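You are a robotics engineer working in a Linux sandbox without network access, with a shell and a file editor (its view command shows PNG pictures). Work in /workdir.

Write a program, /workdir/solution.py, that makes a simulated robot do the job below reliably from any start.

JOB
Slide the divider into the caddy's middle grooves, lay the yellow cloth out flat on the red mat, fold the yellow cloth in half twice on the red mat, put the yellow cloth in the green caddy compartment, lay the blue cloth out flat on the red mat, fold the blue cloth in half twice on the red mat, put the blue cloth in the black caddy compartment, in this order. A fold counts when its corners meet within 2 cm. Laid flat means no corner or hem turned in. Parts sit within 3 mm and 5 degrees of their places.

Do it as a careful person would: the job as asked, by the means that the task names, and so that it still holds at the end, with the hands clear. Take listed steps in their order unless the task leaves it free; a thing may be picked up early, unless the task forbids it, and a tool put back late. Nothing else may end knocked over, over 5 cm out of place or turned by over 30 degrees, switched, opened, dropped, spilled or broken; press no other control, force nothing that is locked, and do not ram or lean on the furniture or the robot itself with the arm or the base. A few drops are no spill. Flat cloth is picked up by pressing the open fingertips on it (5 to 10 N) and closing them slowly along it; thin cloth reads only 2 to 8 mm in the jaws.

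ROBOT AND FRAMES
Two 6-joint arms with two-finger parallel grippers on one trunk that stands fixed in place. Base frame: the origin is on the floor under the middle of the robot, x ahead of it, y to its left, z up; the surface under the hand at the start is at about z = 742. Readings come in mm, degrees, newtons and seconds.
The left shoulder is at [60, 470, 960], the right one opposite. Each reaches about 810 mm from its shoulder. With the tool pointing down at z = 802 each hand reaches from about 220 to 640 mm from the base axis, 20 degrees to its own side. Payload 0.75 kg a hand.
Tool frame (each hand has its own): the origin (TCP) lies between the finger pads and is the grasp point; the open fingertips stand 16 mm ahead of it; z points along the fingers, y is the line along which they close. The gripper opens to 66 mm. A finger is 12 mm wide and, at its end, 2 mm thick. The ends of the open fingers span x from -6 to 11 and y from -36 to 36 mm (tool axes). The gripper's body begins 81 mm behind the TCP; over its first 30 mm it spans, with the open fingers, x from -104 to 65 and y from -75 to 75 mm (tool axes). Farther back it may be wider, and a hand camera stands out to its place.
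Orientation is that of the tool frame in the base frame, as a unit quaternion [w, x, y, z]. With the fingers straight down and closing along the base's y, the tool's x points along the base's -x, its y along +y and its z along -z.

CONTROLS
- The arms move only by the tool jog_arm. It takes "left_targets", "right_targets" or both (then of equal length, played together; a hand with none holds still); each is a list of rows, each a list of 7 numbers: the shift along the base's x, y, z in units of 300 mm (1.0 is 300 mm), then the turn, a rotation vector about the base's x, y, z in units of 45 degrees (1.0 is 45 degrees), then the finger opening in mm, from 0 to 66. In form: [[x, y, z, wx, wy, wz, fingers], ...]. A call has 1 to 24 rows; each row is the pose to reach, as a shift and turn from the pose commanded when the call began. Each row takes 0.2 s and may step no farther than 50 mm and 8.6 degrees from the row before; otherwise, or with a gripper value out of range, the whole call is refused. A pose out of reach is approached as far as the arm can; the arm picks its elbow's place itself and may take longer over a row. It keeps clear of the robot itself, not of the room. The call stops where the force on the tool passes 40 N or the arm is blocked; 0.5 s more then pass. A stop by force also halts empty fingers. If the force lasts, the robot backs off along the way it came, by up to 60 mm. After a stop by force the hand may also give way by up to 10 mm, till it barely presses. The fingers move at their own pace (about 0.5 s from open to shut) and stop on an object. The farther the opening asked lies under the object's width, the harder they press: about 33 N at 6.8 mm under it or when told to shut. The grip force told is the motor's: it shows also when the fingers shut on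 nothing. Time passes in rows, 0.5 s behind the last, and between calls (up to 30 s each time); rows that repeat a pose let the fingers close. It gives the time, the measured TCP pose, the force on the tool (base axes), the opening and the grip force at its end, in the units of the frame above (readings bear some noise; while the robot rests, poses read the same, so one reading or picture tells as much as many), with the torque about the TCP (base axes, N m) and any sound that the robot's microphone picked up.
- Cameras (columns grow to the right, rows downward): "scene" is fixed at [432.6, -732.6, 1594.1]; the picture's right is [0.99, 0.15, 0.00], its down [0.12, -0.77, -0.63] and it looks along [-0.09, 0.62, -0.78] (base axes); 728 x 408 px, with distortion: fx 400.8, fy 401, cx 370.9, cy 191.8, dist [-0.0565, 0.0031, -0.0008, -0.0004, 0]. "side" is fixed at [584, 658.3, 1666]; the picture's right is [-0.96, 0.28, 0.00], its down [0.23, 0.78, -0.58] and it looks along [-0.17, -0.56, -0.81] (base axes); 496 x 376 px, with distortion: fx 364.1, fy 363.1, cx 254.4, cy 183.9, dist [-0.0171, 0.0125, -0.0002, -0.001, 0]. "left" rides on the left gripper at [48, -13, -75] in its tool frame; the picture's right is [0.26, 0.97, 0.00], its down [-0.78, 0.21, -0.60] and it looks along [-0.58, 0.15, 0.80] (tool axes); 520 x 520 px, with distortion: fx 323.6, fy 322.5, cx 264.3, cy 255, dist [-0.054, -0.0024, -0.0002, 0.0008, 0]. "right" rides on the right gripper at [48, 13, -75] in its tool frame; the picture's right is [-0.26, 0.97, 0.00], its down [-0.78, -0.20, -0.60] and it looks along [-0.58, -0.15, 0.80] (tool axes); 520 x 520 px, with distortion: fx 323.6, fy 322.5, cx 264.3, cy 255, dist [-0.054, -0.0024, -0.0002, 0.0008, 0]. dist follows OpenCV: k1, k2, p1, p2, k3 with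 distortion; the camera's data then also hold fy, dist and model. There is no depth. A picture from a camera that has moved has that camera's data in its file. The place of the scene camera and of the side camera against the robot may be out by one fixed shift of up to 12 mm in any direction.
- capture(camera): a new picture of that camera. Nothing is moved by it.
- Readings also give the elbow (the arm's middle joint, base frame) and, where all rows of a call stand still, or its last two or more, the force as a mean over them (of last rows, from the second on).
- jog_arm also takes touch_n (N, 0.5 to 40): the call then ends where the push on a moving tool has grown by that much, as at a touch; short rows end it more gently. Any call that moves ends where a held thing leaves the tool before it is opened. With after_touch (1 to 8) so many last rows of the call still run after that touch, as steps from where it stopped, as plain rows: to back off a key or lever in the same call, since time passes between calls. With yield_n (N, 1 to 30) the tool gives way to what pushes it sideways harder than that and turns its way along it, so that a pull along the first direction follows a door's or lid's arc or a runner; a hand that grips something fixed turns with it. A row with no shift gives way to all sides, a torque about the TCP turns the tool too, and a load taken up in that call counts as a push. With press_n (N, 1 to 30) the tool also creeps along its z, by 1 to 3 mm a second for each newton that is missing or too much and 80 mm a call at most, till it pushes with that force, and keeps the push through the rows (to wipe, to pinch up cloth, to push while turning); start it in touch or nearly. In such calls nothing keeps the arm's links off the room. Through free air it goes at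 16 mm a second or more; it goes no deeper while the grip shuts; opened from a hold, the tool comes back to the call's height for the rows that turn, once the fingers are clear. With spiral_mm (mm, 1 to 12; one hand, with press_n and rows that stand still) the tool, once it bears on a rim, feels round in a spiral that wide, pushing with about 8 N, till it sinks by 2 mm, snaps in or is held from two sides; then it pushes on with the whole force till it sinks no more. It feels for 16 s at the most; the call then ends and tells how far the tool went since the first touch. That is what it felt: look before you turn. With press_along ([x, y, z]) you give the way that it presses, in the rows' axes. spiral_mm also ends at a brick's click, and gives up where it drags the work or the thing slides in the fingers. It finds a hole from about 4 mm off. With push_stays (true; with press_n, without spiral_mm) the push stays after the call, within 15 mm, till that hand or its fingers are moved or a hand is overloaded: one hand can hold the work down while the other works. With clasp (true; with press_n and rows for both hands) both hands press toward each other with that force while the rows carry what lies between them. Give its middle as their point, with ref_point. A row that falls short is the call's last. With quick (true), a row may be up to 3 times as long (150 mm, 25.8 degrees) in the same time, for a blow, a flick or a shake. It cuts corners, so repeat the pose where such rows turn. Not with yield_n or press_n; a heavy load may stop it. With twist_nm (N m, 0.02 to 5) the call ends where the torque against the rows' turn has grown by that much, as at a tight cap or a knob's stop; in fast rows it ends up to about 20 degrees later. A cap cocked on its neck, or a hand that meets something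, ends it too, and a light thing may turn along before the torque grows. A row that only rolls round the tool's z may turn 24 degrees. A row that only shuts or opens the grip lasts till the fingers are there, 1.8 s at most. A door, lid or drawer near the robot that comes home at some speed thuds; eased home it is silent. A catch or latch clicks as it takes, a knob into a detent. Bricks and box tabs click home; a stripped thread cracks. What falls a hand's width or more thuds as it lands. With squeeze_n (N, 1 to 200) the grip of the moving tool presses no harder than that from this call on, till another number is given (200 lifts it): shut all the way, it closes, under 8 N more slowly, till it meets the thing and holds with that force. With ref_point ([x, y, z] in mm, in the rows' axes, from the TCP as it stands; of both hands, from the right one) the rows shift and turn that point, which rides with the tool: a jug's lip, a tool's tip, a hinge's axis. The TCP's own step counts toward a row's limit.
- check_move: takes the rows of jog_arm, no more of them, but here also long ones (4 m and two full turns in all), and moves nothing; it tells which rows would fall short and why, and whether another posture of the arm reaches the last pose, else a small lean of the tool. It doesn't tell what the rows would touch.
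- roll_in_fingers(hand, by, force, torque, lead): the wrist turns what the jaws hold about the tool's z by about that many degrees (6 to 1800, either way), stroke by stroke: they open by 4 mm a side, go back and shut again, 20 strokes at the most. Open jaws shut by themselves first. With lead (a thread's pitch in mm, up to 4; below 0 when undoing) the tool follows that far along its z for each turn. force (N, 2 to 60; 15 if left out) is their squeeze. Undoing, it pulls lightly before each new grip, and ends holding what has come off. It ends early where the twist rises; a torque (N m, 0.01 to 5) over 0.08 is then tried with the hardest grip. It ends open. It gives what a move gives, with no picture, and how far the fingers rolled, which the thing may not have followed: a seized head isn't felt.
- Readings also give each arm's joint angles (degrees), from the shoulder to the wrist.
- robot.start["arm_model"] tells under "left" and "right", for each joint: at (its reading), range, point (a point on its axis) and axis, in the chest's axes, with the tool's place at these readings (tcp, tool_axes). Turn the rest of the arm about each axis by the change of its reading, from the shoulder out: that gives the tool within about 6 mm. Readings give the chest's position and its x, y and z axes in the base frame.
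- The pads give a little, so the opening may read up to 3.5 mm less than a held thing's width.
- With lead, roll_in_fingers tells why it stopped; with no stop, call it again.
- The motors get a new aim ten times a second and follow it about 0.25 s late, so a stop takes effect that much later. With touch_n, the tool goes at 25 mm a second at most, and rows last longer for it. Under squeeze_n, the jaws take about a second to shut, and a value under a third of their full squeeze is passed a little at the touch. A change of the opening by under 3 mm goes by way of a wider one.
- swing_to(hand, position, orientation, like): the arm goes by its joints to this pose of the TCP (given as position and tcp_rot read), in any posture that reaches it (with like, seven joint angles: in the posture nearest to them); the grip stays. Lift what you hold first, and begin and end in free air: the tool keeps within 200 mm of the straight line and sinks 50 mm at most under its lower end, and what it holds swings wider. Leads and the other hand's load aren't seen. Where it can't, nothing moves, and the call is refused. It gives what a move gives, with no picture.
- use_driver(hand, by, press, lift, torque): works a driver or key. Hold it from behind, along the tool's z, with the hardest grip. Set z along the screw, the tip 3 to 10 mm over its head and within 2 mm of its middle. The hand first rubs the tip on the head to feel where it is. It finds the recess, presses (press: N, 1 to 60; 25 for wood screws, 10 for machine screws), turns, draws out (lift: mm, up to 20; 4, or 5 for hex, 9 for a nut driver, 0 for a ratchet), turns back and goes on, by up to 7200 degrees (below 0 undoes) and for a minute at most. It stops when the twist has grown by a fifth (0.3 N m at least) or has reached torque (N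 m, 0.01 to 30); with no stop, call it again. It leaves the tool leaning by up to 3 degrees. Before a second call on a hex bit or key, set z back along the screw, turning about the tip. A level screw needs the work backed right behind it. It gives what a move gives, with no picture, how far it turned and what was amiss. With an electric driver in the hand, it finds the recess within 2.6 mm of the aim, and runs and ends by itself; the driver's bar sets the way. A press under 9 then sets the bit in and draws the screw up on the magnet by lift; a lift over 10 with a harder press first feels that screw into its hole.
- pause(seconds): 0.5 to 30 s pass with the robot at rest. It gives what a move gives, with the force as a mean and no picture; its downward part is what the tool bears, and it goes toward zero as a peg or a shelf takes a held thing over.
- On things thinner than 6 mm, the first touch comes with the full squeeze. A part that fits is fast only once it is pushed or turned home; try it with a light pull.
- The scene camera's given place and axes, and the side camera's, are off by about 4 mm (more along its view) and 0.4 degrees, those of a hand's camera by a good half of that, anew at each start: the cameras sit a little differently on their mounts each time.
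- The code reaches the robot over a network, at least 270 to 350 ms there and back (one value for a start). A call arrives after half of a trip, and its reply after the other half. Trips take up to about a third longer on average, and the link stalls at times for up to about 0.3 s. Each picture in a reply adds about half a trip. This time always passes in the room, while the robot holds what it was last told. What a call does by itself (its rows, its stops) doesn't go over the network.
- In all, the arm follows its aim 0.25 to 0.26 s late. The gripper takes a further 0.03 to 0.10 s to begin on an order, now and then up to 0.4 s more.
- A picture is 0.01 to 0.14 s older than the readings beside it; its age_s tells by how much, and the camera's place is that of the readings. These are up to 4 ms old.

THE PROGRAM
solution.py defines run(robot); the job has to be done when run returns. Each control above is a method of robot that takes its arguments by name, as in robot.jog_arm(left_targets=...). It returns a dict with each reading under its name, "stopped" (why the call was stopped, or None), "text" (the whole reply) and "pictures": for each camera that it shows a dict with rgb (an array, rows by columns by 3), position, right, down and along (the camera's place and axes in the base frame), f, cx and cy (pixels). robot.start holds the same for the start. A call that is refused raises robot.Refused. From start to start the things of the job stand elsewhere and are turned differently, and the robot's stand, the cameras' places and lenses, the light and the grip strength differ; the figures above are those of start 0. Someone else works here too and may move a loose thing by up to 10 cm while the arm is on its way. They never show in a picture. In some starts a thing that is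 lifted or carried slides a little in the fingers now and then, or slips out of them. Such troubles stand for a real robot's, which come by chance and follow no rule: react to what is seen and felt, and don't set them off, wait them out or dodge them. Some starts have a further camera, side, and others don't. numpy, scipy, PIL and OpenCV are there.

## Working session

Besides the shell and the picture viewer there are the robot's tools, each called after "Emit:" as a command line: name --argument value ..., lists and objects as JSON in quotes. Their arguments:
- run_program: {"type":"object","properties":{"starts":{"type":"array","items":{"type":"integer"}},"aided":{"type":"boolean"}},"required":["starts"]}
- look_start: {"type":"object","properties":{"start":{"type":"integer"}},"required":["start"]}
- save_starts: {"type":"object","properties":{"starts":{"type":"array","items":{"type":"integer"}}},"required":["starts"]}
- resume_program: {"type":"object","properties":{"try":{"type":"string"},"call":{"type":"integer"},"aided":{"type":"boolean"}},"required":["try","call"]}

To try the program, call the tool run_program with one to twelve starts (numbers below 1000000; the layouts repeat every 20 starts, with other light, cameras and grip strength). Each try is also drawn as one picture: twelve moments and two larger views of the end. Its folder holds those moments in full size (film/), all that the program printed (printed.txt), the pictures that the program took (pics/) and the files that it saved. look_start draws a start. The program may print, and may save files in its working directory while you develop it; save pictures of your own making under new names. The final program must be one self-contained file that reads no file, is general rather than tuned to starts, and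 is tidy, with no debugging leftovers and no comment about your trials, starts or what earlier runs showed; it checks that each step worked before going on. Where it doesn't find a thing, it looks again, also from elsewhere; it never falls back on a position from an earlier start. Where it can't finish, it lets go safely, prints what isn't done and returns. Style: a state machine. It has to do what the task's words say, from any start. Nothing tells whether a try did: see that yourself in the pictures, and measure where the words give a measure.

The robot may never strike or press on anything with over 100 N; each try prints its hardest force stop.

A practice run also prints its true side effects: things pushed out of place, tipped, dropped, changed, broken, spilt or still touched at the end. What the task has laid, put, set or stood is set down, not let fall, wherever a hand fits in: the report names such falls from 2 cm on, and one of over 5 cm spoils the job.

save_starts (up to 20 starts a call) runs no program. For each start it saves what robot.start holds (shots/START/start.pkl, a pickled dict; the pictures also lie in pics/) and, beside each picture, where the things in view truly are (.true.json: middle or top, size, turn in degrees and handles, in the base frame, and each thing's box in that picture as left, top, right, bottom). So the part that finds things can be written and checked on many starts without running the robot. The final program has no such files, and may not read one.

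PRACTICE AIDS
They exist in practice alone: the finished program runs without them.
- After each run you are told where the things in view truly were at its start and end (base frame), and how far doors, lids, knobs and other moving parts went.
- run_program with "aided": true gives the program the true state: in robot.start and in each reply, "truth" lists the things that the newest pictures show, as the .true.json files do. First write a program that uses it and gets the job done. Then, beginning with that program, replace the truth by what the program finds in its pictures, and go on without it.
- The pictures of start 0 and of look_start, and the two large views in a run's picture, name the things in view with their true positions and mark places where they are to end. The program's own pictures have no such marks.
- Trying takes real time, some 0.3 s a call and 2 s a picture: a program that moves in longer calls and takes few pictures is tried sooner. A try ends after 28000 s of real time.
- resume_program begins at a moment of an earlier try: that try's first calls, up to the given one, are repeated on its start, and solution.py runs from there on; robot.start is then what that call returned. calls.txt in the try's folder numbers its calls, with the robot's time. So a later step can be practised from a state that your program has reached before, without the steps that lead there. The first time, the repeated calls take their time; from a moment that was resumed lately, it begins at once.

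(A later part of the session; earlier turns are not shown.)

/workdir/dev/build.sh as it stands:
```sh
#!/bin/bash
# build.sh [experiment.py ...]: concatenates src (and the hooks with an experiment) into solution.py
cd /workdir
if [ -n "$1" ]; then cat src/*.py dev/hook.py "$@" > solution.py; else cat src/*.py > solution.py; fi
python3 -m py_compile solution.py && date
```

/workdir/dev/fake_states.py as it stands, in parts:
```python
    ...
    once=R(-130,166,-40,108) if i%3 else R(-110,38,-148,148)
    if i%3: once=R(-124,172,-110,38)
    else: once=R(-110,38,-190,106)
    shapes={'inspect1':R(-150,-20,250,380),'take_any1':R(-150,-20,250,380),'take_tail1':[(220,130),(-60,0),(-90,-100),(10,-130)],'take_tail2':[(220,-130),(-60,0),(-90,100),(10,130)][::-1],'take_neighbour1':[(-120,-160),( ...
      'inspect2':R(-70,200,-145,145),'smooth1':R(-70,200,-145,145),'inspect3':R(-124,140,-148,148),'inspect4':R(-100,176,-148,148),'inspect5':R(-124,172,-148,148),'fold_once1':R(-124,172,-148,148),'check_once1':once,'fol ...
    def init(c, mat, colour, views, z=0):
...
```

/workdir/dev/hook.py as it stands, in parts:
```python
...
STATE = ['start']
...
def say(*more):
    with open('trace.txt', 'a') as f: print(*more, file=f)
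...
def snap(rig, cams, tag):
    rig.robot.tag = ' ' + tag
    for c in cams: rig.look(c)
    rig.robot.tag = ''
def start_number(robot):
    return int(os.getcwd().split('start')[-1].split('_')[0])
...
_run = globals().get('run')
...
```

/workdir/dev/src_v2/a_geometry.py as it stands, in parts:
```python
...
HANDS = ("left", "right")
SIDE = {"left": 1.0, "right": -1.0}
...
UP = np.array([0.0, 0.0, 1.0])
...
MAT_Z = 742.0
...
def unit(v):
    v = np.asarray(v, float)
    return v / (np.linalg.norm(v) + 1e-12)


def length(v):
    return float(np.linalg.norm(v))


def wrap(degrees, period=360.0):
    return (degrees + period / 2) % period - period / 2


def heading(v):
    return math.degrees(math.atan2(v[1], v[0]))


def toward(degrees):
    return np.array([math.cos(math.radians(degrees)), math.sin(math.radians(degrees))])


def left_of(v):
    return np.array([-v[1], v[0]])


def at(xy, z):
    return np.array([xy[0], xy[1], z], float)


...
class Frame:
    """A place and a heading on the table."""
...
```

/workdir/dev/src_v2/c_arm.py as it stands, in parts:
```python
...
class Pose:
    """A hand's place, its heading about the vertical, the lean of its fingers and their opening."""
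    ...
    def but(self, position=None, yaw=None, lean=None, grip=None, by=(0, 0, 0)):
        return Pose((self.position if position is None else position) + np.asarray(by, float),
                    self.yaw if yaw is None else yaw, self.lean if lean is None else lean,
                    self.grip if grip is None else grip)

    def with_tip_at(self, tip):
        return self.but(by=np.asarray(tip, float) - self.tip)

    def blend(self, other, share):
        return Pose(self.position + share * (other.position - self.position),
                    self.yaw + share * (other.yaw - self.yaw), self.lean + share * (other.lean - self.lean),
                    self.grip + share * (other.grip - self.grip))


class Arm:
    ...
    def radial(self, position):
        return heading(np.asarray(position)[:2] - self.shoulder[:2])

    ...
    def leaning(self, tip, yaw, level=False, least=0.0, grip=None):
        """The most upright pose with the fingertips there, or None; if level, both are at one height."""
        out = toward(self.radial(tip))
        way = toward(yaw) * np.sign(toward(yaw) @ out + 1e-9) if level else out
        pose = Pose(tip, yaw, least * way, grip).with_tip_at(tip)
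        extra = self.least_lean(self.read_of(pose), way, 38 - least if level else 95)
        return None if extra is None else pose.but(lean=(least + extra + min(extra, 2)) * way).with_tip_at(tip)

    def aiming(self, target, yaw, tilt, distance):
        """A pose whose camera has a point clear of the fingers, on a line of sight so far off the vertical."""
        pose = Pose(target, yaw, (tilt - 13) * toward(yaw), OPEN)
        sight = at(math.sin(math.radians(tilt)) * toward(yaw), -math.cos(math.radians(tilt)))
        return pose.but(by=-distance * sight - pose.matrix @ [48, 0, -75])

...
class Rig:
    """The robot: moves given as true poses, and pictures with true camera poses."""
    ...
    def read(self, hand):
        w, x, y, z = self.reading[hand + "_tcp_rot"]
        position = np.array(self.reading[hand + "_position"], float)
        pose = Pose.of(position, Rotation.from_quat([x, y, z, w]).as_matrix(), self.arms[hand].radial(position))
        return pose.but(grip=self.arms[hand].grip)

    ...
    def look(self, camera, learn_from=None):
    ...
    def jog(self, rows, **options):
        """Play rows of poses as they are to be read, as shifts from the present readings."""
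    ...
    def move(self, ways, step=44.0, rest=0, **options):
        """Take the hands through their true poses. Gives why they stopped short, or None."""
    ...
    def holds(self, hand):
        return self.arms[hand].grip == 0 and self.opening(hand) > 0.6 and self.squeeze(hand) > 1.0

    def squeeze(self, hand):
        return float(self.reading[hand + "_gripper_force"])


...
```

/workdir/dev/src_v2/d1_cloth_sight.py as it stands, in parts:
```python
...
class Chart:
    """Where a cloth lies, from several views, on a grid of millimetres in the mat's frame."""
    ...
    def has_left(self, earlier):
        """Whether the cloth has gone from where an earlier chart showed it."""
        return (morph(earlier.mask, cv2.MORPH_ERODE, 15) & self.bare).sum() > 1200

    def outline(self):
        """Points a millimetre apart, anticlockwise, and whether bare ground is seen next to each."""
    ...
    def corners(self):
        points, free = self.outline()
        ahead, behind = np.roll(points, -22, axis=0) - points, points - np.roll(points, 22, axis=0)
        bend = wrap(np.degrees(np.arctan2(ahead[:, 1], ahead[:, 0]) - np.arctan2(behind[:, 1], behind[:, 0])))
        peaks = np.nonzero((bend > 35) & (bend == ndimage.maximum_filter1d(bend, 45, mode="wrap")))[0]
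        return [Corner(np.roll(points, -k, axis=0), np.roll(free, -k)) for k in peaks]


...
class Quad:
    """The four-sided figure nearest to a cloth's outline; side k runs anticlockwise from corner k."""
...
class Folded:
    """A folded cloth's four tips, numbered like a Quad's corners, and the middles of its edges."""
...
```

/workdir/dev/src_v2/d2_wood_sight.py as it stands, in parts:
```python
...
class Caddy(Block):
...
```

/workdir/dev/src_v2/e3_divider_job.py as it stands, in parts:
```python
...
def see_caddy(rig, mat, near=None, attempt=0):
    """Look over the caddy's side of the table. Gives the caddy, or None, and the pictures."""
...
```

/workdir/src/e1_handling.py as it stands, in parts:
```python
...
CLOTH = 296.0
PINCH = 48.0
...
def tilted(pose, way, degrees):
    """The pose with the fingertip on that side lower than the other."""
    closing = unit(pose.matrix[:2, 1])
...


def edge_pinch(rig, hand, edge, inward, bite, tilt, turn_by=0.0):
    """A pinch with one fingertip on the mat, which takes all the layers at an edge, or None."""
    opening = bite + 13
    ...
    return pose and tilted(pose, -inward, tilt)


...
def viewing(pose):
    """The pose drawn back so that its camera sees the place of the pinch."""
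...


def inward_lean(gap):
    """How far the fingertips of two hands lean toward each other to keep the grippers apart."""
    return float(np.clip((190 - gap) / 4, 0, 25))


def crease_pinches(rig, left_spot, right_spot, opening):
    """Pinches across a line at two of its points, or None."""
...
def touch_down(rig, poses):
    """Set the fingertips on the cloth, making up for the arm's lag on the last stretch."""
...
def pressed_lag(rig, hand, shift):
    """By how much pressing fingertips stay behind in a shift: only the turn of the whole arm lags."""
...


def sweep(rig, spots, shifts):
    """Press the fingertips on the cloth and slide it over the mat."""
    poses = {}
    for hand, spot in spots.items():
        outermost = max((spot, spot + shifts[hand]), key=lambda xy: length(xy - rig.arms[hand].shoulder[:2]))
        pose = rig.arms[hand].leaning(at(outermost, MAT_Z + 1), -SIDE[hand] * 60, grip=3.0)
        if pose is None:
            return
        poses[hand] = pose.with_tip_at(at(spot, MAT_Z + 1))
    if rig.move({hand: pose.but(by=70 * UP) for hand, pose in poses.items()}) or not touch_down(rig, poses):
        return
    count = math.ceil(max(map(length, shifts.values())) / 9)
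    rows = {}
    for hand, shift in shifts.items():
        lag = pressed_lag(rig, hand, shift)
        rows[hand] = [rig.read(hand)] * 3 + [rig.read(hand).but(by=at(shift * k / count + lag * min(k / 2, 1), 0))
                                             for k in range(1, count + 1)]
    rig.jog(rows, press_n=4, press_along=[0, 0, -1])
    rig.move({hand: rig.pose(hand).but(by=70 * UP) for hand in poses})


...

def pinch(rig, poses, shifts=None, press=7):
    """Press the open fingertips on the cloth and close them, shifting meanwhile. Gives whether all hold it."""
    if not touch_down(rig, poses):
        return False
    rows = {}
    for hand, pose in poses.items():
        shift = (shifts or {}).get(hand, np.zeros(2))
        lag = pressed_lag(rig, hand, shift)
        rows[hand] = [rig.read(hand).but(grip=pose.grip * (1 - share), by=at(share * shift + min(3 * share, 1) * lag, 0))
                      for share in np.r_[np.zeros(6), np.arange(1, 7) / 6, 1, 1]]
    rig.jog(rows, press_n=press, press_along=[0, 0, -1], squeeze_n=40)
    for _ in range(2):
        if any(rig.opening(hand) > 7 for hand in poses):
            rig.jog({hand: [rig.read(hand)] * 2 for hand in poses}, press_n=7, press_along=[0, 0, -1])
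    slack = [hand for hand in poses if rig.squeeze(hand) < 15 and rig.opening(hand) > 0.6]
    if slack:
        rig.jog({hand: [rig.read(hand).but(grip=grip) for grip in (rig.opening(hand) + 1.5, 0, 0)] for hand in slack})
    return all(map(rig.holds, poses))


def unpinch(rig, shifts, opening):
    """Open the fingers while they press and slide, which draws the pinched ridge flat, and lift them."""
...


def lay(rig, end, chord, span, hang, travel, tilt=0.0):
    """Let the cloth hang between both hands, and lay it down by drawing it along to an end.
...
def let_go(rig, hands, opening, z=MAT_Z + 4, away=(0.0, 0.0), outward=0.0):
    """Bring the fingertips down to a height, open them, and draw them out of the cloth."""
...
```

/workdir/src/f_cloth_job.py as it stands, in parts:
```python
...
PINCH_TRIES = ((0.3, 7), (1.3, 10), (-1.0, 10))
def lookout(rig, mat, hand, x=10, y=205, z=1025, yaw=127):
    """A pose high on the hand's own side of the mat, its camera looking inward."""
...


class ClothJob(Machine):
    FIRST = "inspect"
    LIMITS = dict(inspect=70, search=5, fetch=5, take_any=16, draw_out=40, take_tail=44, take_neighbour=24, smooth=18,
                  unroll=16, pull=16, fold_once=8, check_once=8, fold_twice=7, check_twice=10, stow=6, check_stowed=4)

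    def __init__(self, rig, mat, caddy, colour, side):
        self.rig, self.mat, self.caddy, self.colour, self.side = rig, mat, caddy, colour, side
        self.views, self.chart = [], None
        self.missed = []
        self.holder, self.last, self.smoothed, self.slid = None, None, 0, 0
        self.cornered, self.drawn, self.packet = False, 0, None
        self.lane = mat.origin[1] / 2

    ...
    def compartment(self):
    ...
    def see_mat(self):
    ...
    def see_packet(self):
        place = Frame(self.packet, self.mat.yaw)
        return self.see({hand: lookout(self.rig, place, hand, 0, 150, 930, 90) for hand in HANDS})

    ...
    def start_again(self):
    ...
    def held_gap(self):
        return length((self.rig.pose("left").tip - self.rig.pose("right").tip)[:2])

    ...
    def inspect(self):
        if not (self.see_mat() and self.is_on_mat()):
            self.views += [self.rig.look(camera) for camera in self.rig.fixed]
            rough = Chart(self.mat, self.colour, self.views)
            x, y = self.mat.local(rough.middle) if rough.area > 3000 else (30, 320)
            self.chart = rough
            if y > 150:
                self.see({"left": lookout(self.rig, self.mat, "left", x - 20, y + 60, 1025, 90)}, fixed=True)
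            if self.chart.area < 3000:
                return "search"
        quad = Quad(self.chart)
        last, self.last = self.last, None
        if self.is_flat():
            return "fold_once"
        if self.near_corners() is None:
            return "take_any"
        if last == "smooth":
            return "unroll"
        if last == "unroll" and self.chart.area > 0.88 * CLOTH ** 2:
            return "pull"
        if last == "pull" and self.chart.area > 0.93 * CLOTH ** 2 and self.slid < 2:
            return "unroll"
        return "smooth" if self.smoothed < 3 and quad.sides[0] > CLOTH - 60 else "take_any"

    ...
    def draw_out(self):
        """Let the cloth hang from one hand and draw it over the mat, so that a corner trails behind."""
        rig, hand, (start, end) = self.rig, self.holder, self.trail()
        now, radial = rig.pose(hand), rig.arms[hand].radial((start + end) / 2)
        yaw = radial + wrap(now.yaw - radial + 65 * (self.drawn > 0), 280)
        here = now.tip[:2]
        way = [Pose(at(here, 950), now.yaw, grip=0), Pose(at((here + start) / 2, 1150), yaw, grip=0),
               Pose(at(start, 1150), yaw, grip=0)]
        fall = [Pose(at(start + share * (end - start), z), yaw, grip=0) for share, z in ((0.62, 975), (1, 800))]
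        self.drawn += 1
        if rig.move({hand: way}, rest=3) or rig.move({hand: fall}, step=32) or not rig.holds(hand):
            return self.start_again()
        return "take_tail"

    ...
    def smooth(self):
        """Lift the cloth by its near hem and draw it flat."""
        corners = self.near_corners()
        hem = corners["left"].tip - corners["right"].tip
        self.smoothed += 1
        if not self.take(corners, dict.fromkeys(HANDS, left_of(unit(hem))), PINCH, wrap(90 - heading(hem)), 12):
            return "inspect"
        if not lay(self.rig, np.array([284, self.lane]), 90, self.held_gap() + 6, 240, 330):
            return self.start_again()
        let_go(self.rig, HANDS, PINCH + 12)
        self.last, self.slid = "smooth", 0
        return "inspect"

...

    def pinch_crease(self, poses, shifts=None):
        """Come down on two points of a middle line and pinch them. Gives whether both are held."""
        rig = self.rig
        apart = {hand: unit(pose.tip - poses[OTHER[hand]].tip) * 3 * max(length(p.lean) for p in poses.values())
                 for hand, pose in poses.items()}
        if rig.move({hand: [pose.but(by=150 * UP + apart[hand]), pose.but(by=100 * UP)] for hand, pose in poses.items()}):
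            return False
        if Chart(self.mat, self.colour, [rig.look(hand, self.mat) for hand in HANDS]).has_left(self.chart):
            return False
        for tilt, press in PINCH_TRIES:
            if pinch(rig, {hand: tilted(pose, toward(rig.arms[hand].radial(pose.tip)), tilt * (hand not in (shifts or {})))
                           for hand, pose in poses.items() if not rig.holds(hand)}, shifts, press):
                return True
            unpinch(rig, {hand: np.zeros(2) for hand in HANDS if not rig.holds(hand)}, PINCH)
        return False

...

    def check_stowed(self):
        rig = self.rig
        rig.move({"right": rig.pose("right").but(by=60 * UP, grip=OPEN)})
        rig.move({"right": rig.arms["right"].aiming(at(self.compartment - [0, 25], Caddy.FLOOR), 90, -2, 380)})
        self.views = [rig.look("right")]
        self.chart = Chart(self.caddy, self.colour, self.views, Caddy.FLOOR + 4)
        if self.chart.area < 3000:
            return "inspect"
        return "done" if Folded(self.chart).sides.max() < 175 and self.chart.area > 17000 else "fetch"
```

View /workdir/pics/o1.png

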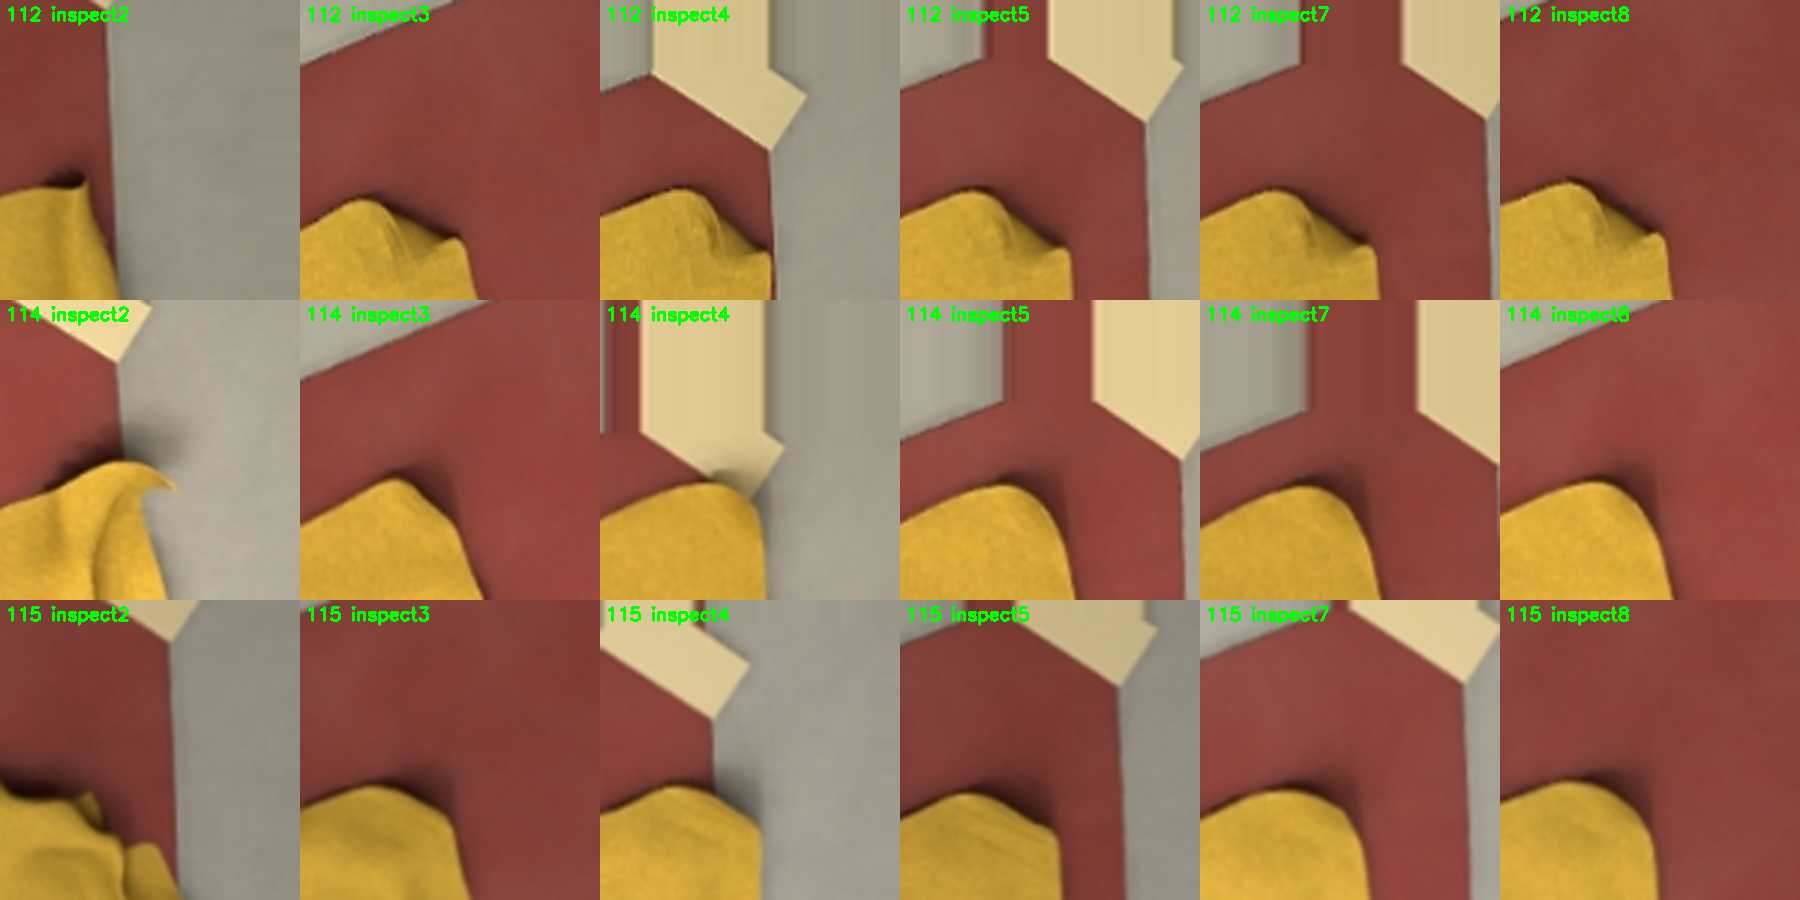

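View /workdir/pics/o.png

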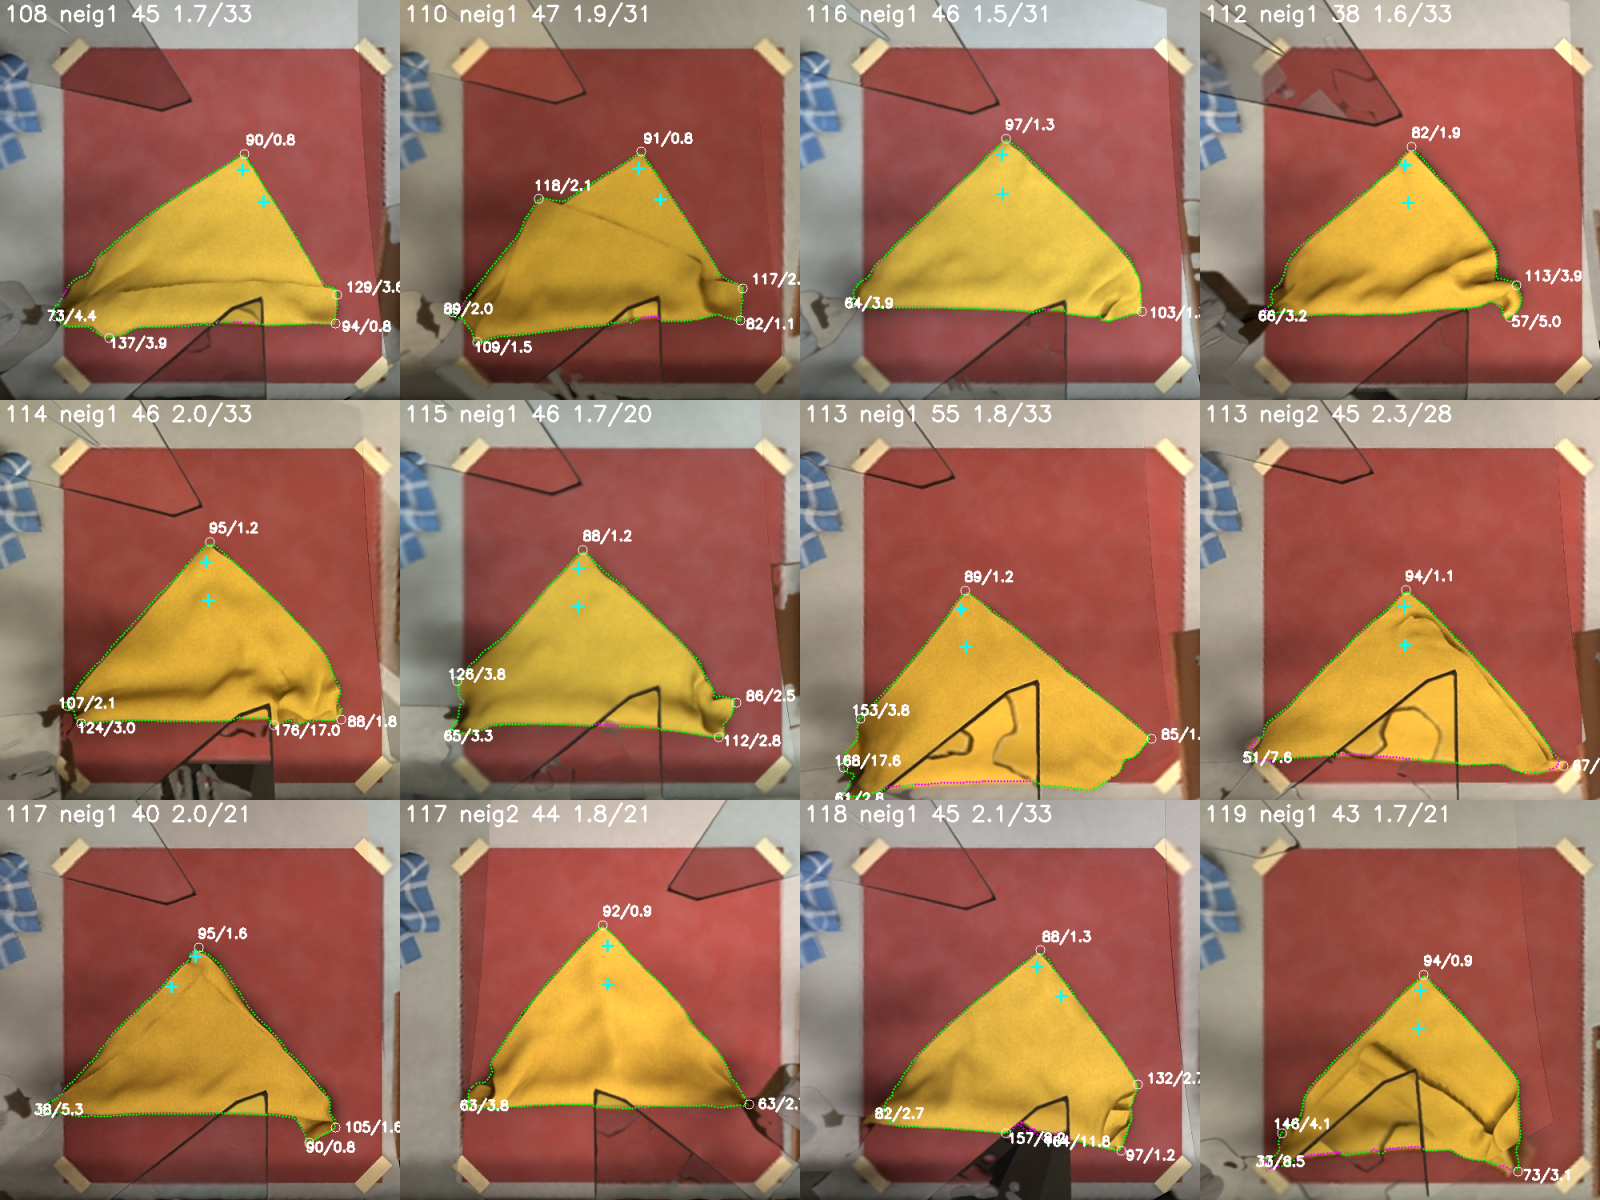

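```bash
cd /workdir; cp -r src dev/src_v3
grep -h REACH runs/020_start*/trace.txt | awk '{print $2,$3}' | sed 's/[0-9]* / /' | sort | uniq -c
python3 - <<'E'
import re
p='/workdir/src/e1_handling.py'; s=open(p).read()
s=s.replace("return float(np.clip((190 - gap) / 4, 0, 25))","return float(np.clip((164 - gap) / 4, 0, 25))")
a=s.index("def sweep("); b=s.index("def pinch(rig")
s=s[:a]+'''def sweep(rig, spots, *legs):
    """Press the fingertips on the cloth and slide them, by one shift after the other."""
    poses = {}
    for hand, spot in spots.items():
        stops = np.cumsum([spot] + [shifts[hand] for shifts in legs], axis=0)
        outermost = max(stops, key=lambda xy: length(xy - rig.arms[hand].shoulder[:2]))
        pose = rig.arms[hand].leaning(at(outermost, MAT_Z + 1), -SIDE[hand] * 60, grip=3.0)
        if pose is None:
            return
        poses[hand] = pose.with_tip_at(at(spot, MAT_Z + 1))
    if rig.move({hand: pose.but(by=70 * UP) for hand, pose in poses.items()}) or not touch_down(rig, poses):
        return
    for shifts in legs:
        count = math.ceil(max(map(length, shifts.values())) / 9)
        rows = {}
        for hand, shift in shifts.items():
            lag = pressed_lag(rig, hand, shift)
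            rows[hand] = [rig.read(hand)] * 3 + [rig.read(hand).but(by=at(shift * k / count + lag * min(k / 2, 1), 0))
                                                 for k in range(1, count + 1)]
        rig.jog(rows, press_n=4, press_along=[0, 0, -1])
    rig.move({hand: rig.pose(hand).but(by=70 * UP) for hand in poses})


V = dict(bite=33, arc=0.6, rise=10, two=True, rub=0, short=22)


'''+s[b:]
open(p,'w').write(s)

p='/workdir/src/f_cloth_job.py'; s=open(p).read()
s=s.replace("unroll=16, pull=16,","unroll=16, pull=16, rub=8,")
s=s.replace('''        if last == "pull" and self.chart.area > 0.93 * CLOTH ** 2 and self.slid < 2:''','''        if last == "pull" and self.chart.area > 0.96 * CLOTH ** 2 and quad.missing.max() > 9 and not self.rubbed:
            return "rub"
        if last in ("pull", "rub") and self.chart.area > 0.93 * CLOTH ** 2 and self.slid < 2:''')
s=s.replace("self.cornered, self.drawn, self.packet = False, 0, None","self.cornered, self.drawn, self.rubbed, self.halved = False, 0, False, None")
s=s.replace('''self.last, self.slid = "smooth", 0''','''self.last, self.slid, self.rubbed = "smooth", 0, False''')
a=s.index("        way = [Pose(at(here, 950)"); b=s.index("        self.drawn += 1")
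s=s[:a]+'''        way = [Pose(at(here, 980), now.yaw, grip=0), Pose(at((here + start) / 2, 1215), yaw, grip=0),
               Pose(at(start, 1215), yaw, grip=0)]
        fall = [Pose(at(start + share * (end - start), z), yaw, grip=0) for share, z in ((0.1, 1160), (0.75, 985), (1, 850))]
'''+s[b:]
s=s.replace('''        return length((self.rig.pose("left").tip - self.rig.pose("right").tip)[:2])''','''        return length(self.rig.pose("left").tip - self.rig.pose("right").tip)''')
s=s.replace('''    def pinch_crease(self''','''    def rub(self):
        """Press on a turned-in corner and slide it inward, so that its tip stays behind on the mat."""
        quad = Quad(self.chart)
        worst = quad.missing.argmax()
        inward = unit(self.chart.middle - quad.corners[worst])
        spot = quad.corners[worst] + (quad.missing[worst] + 8) * inward
        hand = "left" if spot[1] > 0 else "right"
        sweep(self.rig, {hand: spot}, {hand: 42 * inward}, {hand: -(42 + V['rub']) * inward})
        self.last, self.rubbed = "rub", True
        return "inspect"

    def pinch_crease(self''')
a=s.index("    def pinch_crease(self"); b=s.index("    def check_stowed(self")
s=s[:a]+'''    def pinch_both(self, poses, shift=None):
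        """Come down with both hands and pinch, shifting meanwhile if it is at an edge. Gives whether both hold."""
        rig = self.rig
        high = {hand: pose.but(by=at((0, SIDE[hand] * max(0, 130 - SIDE[hand] * pose.tip[1])), 150))
                for hand, pose in poses.items()}
        if rig.move({hand: [high[hand], pose.but(by=100 * UP)] for hand, pose in poses.items()}):
            return False
        if Chart(self.mat, self.colour, [rig.look(hand, self.mat) for hand in poses]).has_left(self.chart):
            return False
        for tilt, press in PINCH_TRIES:
            empty = {hand: pose for hand, pose in poses.items() if not rig.holds(hand)}
            if shift is None:
                empty = {hand: tilted(pose, toward(rig.arms[hand].radial(pose.tip)), tilt) for hand, pose in empty.items()}
            if pinch(rig, empty, None if shift is None else dict.fromkeys(empty, shift), press):
                return True
            unpinch(rig, {hand: np.zeros(2) if shift is None else -0.9 * shift for hand in poses if not rig.holds(hand)}, PINCH)
        return False

    def fold_once(self):
        """Lift the cloth by the ends of its middle line, and lay the hanging halves down together."""
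        right, left = Quad(self.chart).middles[1::2]
        inward = 12 * unit(left - right)
        poses = crease_pinches(self.rig, left - inward, right + inward, PINCH)
        if not (poses and self.pinch_both(poses) and lay(self.rig, np.array([426, 86]), 0, self.held_gap() + 18, 124, 185, 20)):
            return self.start_again()
        let_go(self.rig, HANDS, 22, MAT_Z + 11, (0, 14))
        return "check_once"

    def check_once(self):
        if not self.see_mat():
            return "inspect"
        self.halved = Quad(self.chart)
        return "fold_twice" if self.halved.sides[::2].max() < 164 and self.halved.sides[1::2].min() > 275 else "inspect"

    def fold_twice(self):
        """Take both layers at the two near corners, and turn that half over onto the far one."""
        rig, quad, bite = self.rig, self.halved, V['bite']
        way, opening = unit(quad.middles[2] - quad.middles[0]), bite + 13
        inset = (13 if V['two'] else 28) * left_of(way)
        firsts = crease_pinches(rig, *(quad.corners[:2] + [-inset, inset] + (bite - opening / 2) * way), opening)
        lasts = crease_pinches(rig, *(quad.corners[:1:-1] + [-inset, inset] - V['short'] * way), 0)
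        if not (firsts and lasts):
            return "inspect"
        if not V['two']:
            del firsts['left'], lasts['left']
        if not self.pinch_both({hand: tilted(pose, -way, 3.5) for hand, pose in firsts.items()}, way * (opening / 2 + 4)):
            return self.start_again()
        lasts = {hand: pose.but(by=8 * UP) for hand, pose in lasts.items()}
        arcs = {}
        for hand, last in lasts.items():
            now = rig.pose(hand)
            radius = length(last.tip - now.tip) / 2
            arcs[hand] = [now.blend(last.but(yaw=now.yaw + wrap(last.yaw - now.yaw)), (1 - toward(angle)[0]) / 2)
                          .but(by=V['arc'] * radius * toward(angle)[1] * UP) for angle in range(30, 170, 20)]
        if rig.move(arcs, step=20) or not touch_down(rig, lasts):
            return self.start_again()
        self.before_release()
        opened = {hand: rig.pose(hand).but(grip=22) for hand in lasts}
        rig.move({hand: [pose, pose, pose.but(by=at(30 * way, V['rise'])), pose.but(by=at(30 * way + SIDE[hand] * 40 * left_of(way), 70))]
                  for hand, pose in opened.items()}, step=15)
        return "check_twice"

    def before_release(self):
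        pass

    def overhangs(self):
        """How far the two free corners of the upper half lie beyond those of the lower one, and outside them."""
        quad, points = self.halved, self.chart.outline()[0]
        way = unit(quad.middles[2] - quad.middles[0])
        axes = [np.array([way, side * left_of(way)]) for side in (1, -1)]
        offsets = [(points - corner) @ axis.T for corner, axis in zip(quad.corners[:1:-1], axes)]
        return np.array([offset[np.argmax(offset @ [1, 0.35])] for offset in offsets])

    def check_twice(self):
        if not self.see_packet():
            return "inspect"
        self.note = self.overhangs().round().tolist()
        return "stow" if Folded(self.chart).sides.max() < 178 and self.chart.area < 27000 else "inspect"

    def stow(self):
        """Lift the packet by the middle of its four hems, and lay it into the compartment."""
        rig, shape = self.rig, Folded(self.chart)
        rig.move({"left": lookout(rig, self.mat, "left")})
        self.caddy = see_caddy(rig, self.mat, self.caddy)[0] or self.caddy
        edge, inward, way = shape.middles[1], shape.inwards[1], toward(-90 + wrap(self.caddy.yaw, 180))
        turn_by = wrap(heading(way) - heading(-inward))
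        pose = edge_pinch(rig, "right", edge, inward, 36, 7, turn_by)
        if pose is None or rig.move({"right": viewing(pose)}):
            return "inspect"
        if Chart(self.mat, self.colour, [rig.look("right", self.mat)]).has_left(self.chart):
            return "check_twice"
        if not pinch(rig, {"right": pose}, {"right": inward * (pose.grip / 2 + 4)}):
            let_go(rig, ["right"], PINCH)
            return "check_twice"
        now = rig.pose("right")

        def station(along, height, tilt=0):
            tip = at(self.compartment + along * way, Caddy.FLOOR + height)
            return Pose(tip, now.yaw + turn_by, -tilt * way, 0).with_tip_at(tip)

        rig.move({"right": [now.but(by=at(inward * 25, 90), lean=(0, 0)), now.but(by=at(inward * 50, 190), lean=(0, 0)),
                            station(-120, 190)]}, step=34, rest=2)
        if rig.holds("right"):
            rig.move({"right": [station(-120, 145), station(-65, 122), station(0, 60, 10), station(40, 24, 20),
                                station(56, 14, 20)]}, step=22)
        let_go(rig, ["right"], 26, Caddy.FLOOR + 12 if rig.holds("right") else np.inf, 8 * way)
        return "check_stowed"

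'''+s[b:]
s=s.replace('''        place = Frame(self.packet, self.mat.yaw)
''','''        place = Frame(0.25 * self.halved.middles[0] + 0.75 * self.halved.middles[2], self.mat.yaw)
''')
open(p,'w').write(s)
E
cat > dev/e16.py <<'E'
def before_release(self):
    snap(self.rig, ['right', 'left'] if V['two'] else ['right'], 'held')
ClothJob.before_release = before_release
def close_ups(self):
    rig, q = self.rig, self.halved
    rig.move({h: rig.arms[h].aiming(at(c - [25, 0], 748), -SIDE[h] * 80, 48, 215) for h, c in zip(HANDS, q.corners[:1:-1])}); snap(rig, HANDS, 'closeup')
_check = ClothJob.check_twice
def check_twice(self):
    out = _check(self)
    if self.chart.area > 3000: close_ups(self)
    return out
ClothJob.check_twice = check_twice
_stowed = ClothJob.check_stowed
def check_stowed(self):
    out = _stowed(self); rig = self.rig
    rig.move({'right': rig.arms['right'].aiming(at(self.compartment + [30, -30], 750), 30, 15, 240)}); snap(rig, ['right'], 'closeup')
    return 'done' if out == 'fetch' else out
ClothJob.check_stowed = check_stowed
_once = ClothJob.fold_once
COUNT = [0]
def fold_once(self):
    k = K + 5 * COUNT[0]; COUNT[0] += 1
    V.update(two=k % 4 != 3, bite=[32, 39][k % 2 if k % 4 != 3 else k // 4 % 2], arc=[0.55, 0.8][k // 2 % 2], rise=[8, 25][k // 4 % 2]); self.note = dict(V)
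    return _once(self)
ClothJob.fold_once = fold_once
_pinch = pinch
def pinch(rig, poses, shifts=None, press=7):
    out = _pinch(rig, poses, shifts, press)
    say('PINCH', STATE[0], out, [(h, rig.opening(h), rig.squeeze(h)) for h in poses])
    if shifts: snap(rig, list(poses), 'shut')
    return out
_move = Rig.move
def wrapped(rig, ways, step=44.0, rest=0, **k):
    out = _move(rig, ways, step, rest, **k)
    if rest and any(s in STATE[0] for s in ('draw_out2', 'stow')): snap(rig, list(rig.fixed), 'hang')
    return out
Rig.move = wrapped
def experiment(robot):
    global CLOCK, K; CLOCK = 600; K = start_number(robot) % 12
    V['rub'] = [0, 25][K % 2]
    _run(robot)
E
python3 - <<'E'
s=open('/workdir/dev/fake_states.py').read()
s=s.replace("if i%3: once=R(-124,172,-110,38)\n    else: once=R(-110,38,-190,106)","once=R(-122,174,-60,88)")
s=s.replace("'check_twice1':R(-65,83,-84,64),'stow1':R(-65,83,-84,64)","'check_twice1':R(30,182,-60,88),'stow1':R(30,182,-60,88)")
s=s.replace("'inspect5':R(-124,172,-148,148)","'inspect5':[(-124,-148),(172,-148),(172,123),(147,148),(-124,148)],'inspect6':R(-124,172,-148,148)")
open('/workdir/dev/fake_states.py','w').write(s)
E
dev/build.sh dev/e16.py; cd dev; G='==|Error|MOVE|File|draw_out1|fold_|stow|rub' python3 fake_states.py 0 2>&1 | cut -c1-250
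```

```text
      4 y:fold_once let_go
      1 y:fold_twice t=324.8
      1 y:fold_twice t=325.9
      1 y:fold_twice t=327.0
      1 y:fold_twice t=328.1
      1 y:fold_twice t=329.2
      1 y:fold_twice t=338.0
      1 y:fold_twice t=339.1
      1 y:fold_twice t=340.3
      1 y:fold_twice t=341.4
      1 y:fold_twice t=470.1
      1 y:fold_twice t=471.1
      1 y:fold_twice t=472.2
      1 y:fold_twice t=473.2
      1 y:fold_twice t=474.3
      1 y:fold_twice t=482.9
      1 y:fold_twice t=483.9
      1 y:fold_twice t=485.0
      1 y:fold_twice t=486.1
      8 y:fold_twice touch_down
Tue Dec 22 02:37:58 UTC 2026
== d:find_mat1 -> set_divider t=11 real=1  
== d:set_divider1 -> stow_yellow t=11 real=1  
== y:inspect1 -> take_any t=16 real=2 17k [131 131 131 131] m1 r1 
== y:take_any1 -> draw_out t=29 real=2  
#35 y:draw_out1  t=35.0 n24   | l tip[ 285.5  166.2 1075.6] aim[ 285.5  166.2 1075.6] yaw-43 lean[-0. -0.] F[-0. -1.  0.] o1.3 g30
#36 y:draw_out1  t=40.7 n24   | l tip[ 272.1  -67.2 1198.2] aim[ 272.1  -67.2 1198.2] yaw-190 lean[ 15. -33.] F[-0. -1.  0.] o1.3 g30
#37 y:draw_out1  t=42.7 n6   | l tip[ 266.  -149.6 1198.2] aim[ 266.  -149.6 1198.2] yaw-190 lean[ 18. -48.] F[-0. -1.  0.] o1.3 g30
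#38 y:draw_out1 park t=46.2 n13   | r tip[ 348.8 -401.5 1033.9] aim[ 348.8 -401.5 1033.9] yaw45 lean[ 0. -0.] F[-1.  1.  0.] o66.0 g30
#39 y:draw_out1  t=51.8 n24   | l tip[607.2 139.2 856.1] aim[607.2 139.2 856.1] yaw-190 lean[12. -7.] F[-0. -1.  0.] o1.3 g30
#40 y:draw_out1  t=52.9 n1   | l tip[622.  151.8 833.7] aim[622.  151.8 833.7] yaw-190 lean[13. -6.] F[-0. -1.  0.] o1.3 g30
== y:draw_out1 -> take_tail t=53 real=2  
== y:take_tail1 -> take_neighbour t=78 real=3  (0.3, np.float64(-0.1), 400)
== y:take_neighbour1 -> inspect t=98 real=3  
== y:inspect2 -> smooth t=100 real=3 78k [291 271 291 271] m1 r1 
== y:smooth1 -> inspect t=119 real=4  
== y:inspect3 -> unroll t=121 real=4 78k [297 265 297 265] m1 r1 
== y:unroll1 -> inspect t=131 real=4  
== y:inspect4 -> pull t=133 real=4 82k [297 277 297 277] m1 r1 
== y:pull1 -> inspect t=142 real=5  
== y:inspect5 -> rub t=145 real=5 87k [297 297 297 297] m18 r13 
#96 y:rub1 sweep t=148.0 n10   | l tip[553.8 129.7 812.8] aim[553.8 129.7 812.8] yaw-60 lean[ 1. -1.] F[-0. -1.  0.] o3.0 g30
#97 y:rub1 sweep.touch_down t=149.2 n2   | l tip[553.7 129.7 764.8] aim[553.7 129.7 764.8] yaw-60 lean[0. 0.] F[-0. -1.  0.] o3.0 g30
#98 y:rub1 sweep.touch_down t=150.5 n2   | l tip[554.  130.3 743.8] aim[554.  130.3 743.8] yaw-60 lean[0. 0.] F[-0. -1.  0.] o3.0 g30
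#99 y:rub1 sweep t=152.9 n8   | l tip[518.6  86.7 743.8] aim[518.6  86.7 743.8] yaw-60 lean[-0. -0.] F[-0. -1.  0.] o3.0 g30
#100 y:rub1 sweep t=155.4 n8   | l tip[555.1 129.5 743.8] aim[555.1 129.5 743.8] yaw-60 lean[0. 0.] F[-0. -1.  0.] o3.0 g30
#101 y:rub1 sweep t=156.6 n2   | l tip[554.7 128.8 813.7] aim[554.7 128.8 813.7] yaw-60 lean[ 1. -1.] F[-0. -1.  0.] o3.0 g30
== y:rub1 -> inspect t=157 real=5  
== y:inspect6 -> fold_once t=159 real=5 88k [297 297 297 297] m1 r1 
#105 y:fold_once1 fold_once.pinch_both t=161.9 n8   | l tip[423.  135.8 842.8] aim[423.  135.8 842.8] yaw-90 lean[0. 0.] F[-0. -1.  0.] o48.0 g30 | r tip[ 424.8 -136.4  842.9] aim[ 424.8 -136.4  842.9] yaw90 lean[0. 0.] F[-1.  1.  0.] o48.0 g30
#108 y:fold_once1 fold_once.pinch_both.pinch.pinch.touch_down t=163.4 n3   | l tip[423.  135.8 764.8] aim[423.  135.8 764.8] yaw-90 lean[-0.  0.] F[-0. -1.  0.] o48.0 g30 | r tip[ 424.8 -136.3  764.9] aim[ 424.8 -136.3  764.9] yaw90 lean[-0.  0.] F[-
#109 y:fold_once1 fold_once.pinch_both.pinch.pinch.touch_down t=164.6 n2   | l tip[423.7 136.3 743.8] aim[423.7 136.3 743.8] yaw-90 lean[-0.  0.] F[-0. -1.  0.] o48.0 g30 | r tip[ 424.6 -136.4  743.9] aim[ 424.6 -136.4  743.9] yaw90 lean[-0.  0.] F[-
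#110 y:fold_once1 fold_once.pinch_both.pinch.pinch t=168.3 n14   | l tip[423.7 136.3 743.8] aim[423.7 136.3 743.8] yaw-90 lean[-0.  0.] F[-0. -1.  0.] o1.3 g30 | r tip[ 424.6 -136.4  743.9] aim[ 424.6 -136.4  743.9] yaw90 lean[-0.  0.] F[-1.  1.  0.]
PINCH y:fold_once1 True [('left', 1.3, 30.0), ('right', 1.3, 30.0)]
#111 y:fold_once1 fold_once.lay t=173.7 n23   | l tip[ 568.2 -100.5  900.3] aim[ 568.2 -100.5  900.3] yaw-180 lean[ 33. -34.] F[-0. -1.  0.] o1.3 g30 | r tip[283.8 -98.8 900.9] aim[283.8 -98.8 900.9] yaw-0 lean[0. 0.] F[-1.  1.  0.] o1.3 g30
#112 y:fold_once1 fold_once.lay t=176.6 n10   | l tip[568.9  85.1 752.8] aim[568.9  85.1 752.8] yaw-180 lean[  0. -20.] F[-0. -1.  0.] o1.3 g30 | r tip[282.8  85.8 751.7] aim[282.8  85.8 751.7] yaw0 lean[8. 1.] F[-1.  1.  0.] o1.3 g30
#113 y:fold_once1 fold_once.let_go t=178.6 n6   | l tip[568.5 113.8 825. ] aim[568.5 113.8 825. ] yaw-180 lean[  0. -20.] F[-0. -1.  0.] o22.0 g30 | r tip[276.6  99.5 825.8] aim[276.6  99.5 825.8] yaw1 lean[10.  4.] F[-1.  1.  0.] o22.0 g30
== y:fold_once1 -> check_once t=179 real=5  {'bite': 32, 'arc': 0.55, 'rise': 8, 'two': True, 'rub': 0, 'short': 22}
== y:check_once1 -> fold_twice t=183 real=6 44.3k [148 295 147 295] b[1 1 1 1] 
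== y:fold_twice1 -> inspect t=183 real=6  
== y:inspect7 -> search t=186 real=6  
== y:search1 -> inspect t=196 real=7  
== y:inspect8 -> search t=201 real=8  
== y:inspect8 -> give_up t=201 real=8  
Not done: laying out, folding and stowing the yellow cloth; laying out, folding and stowing the blue cloth
```

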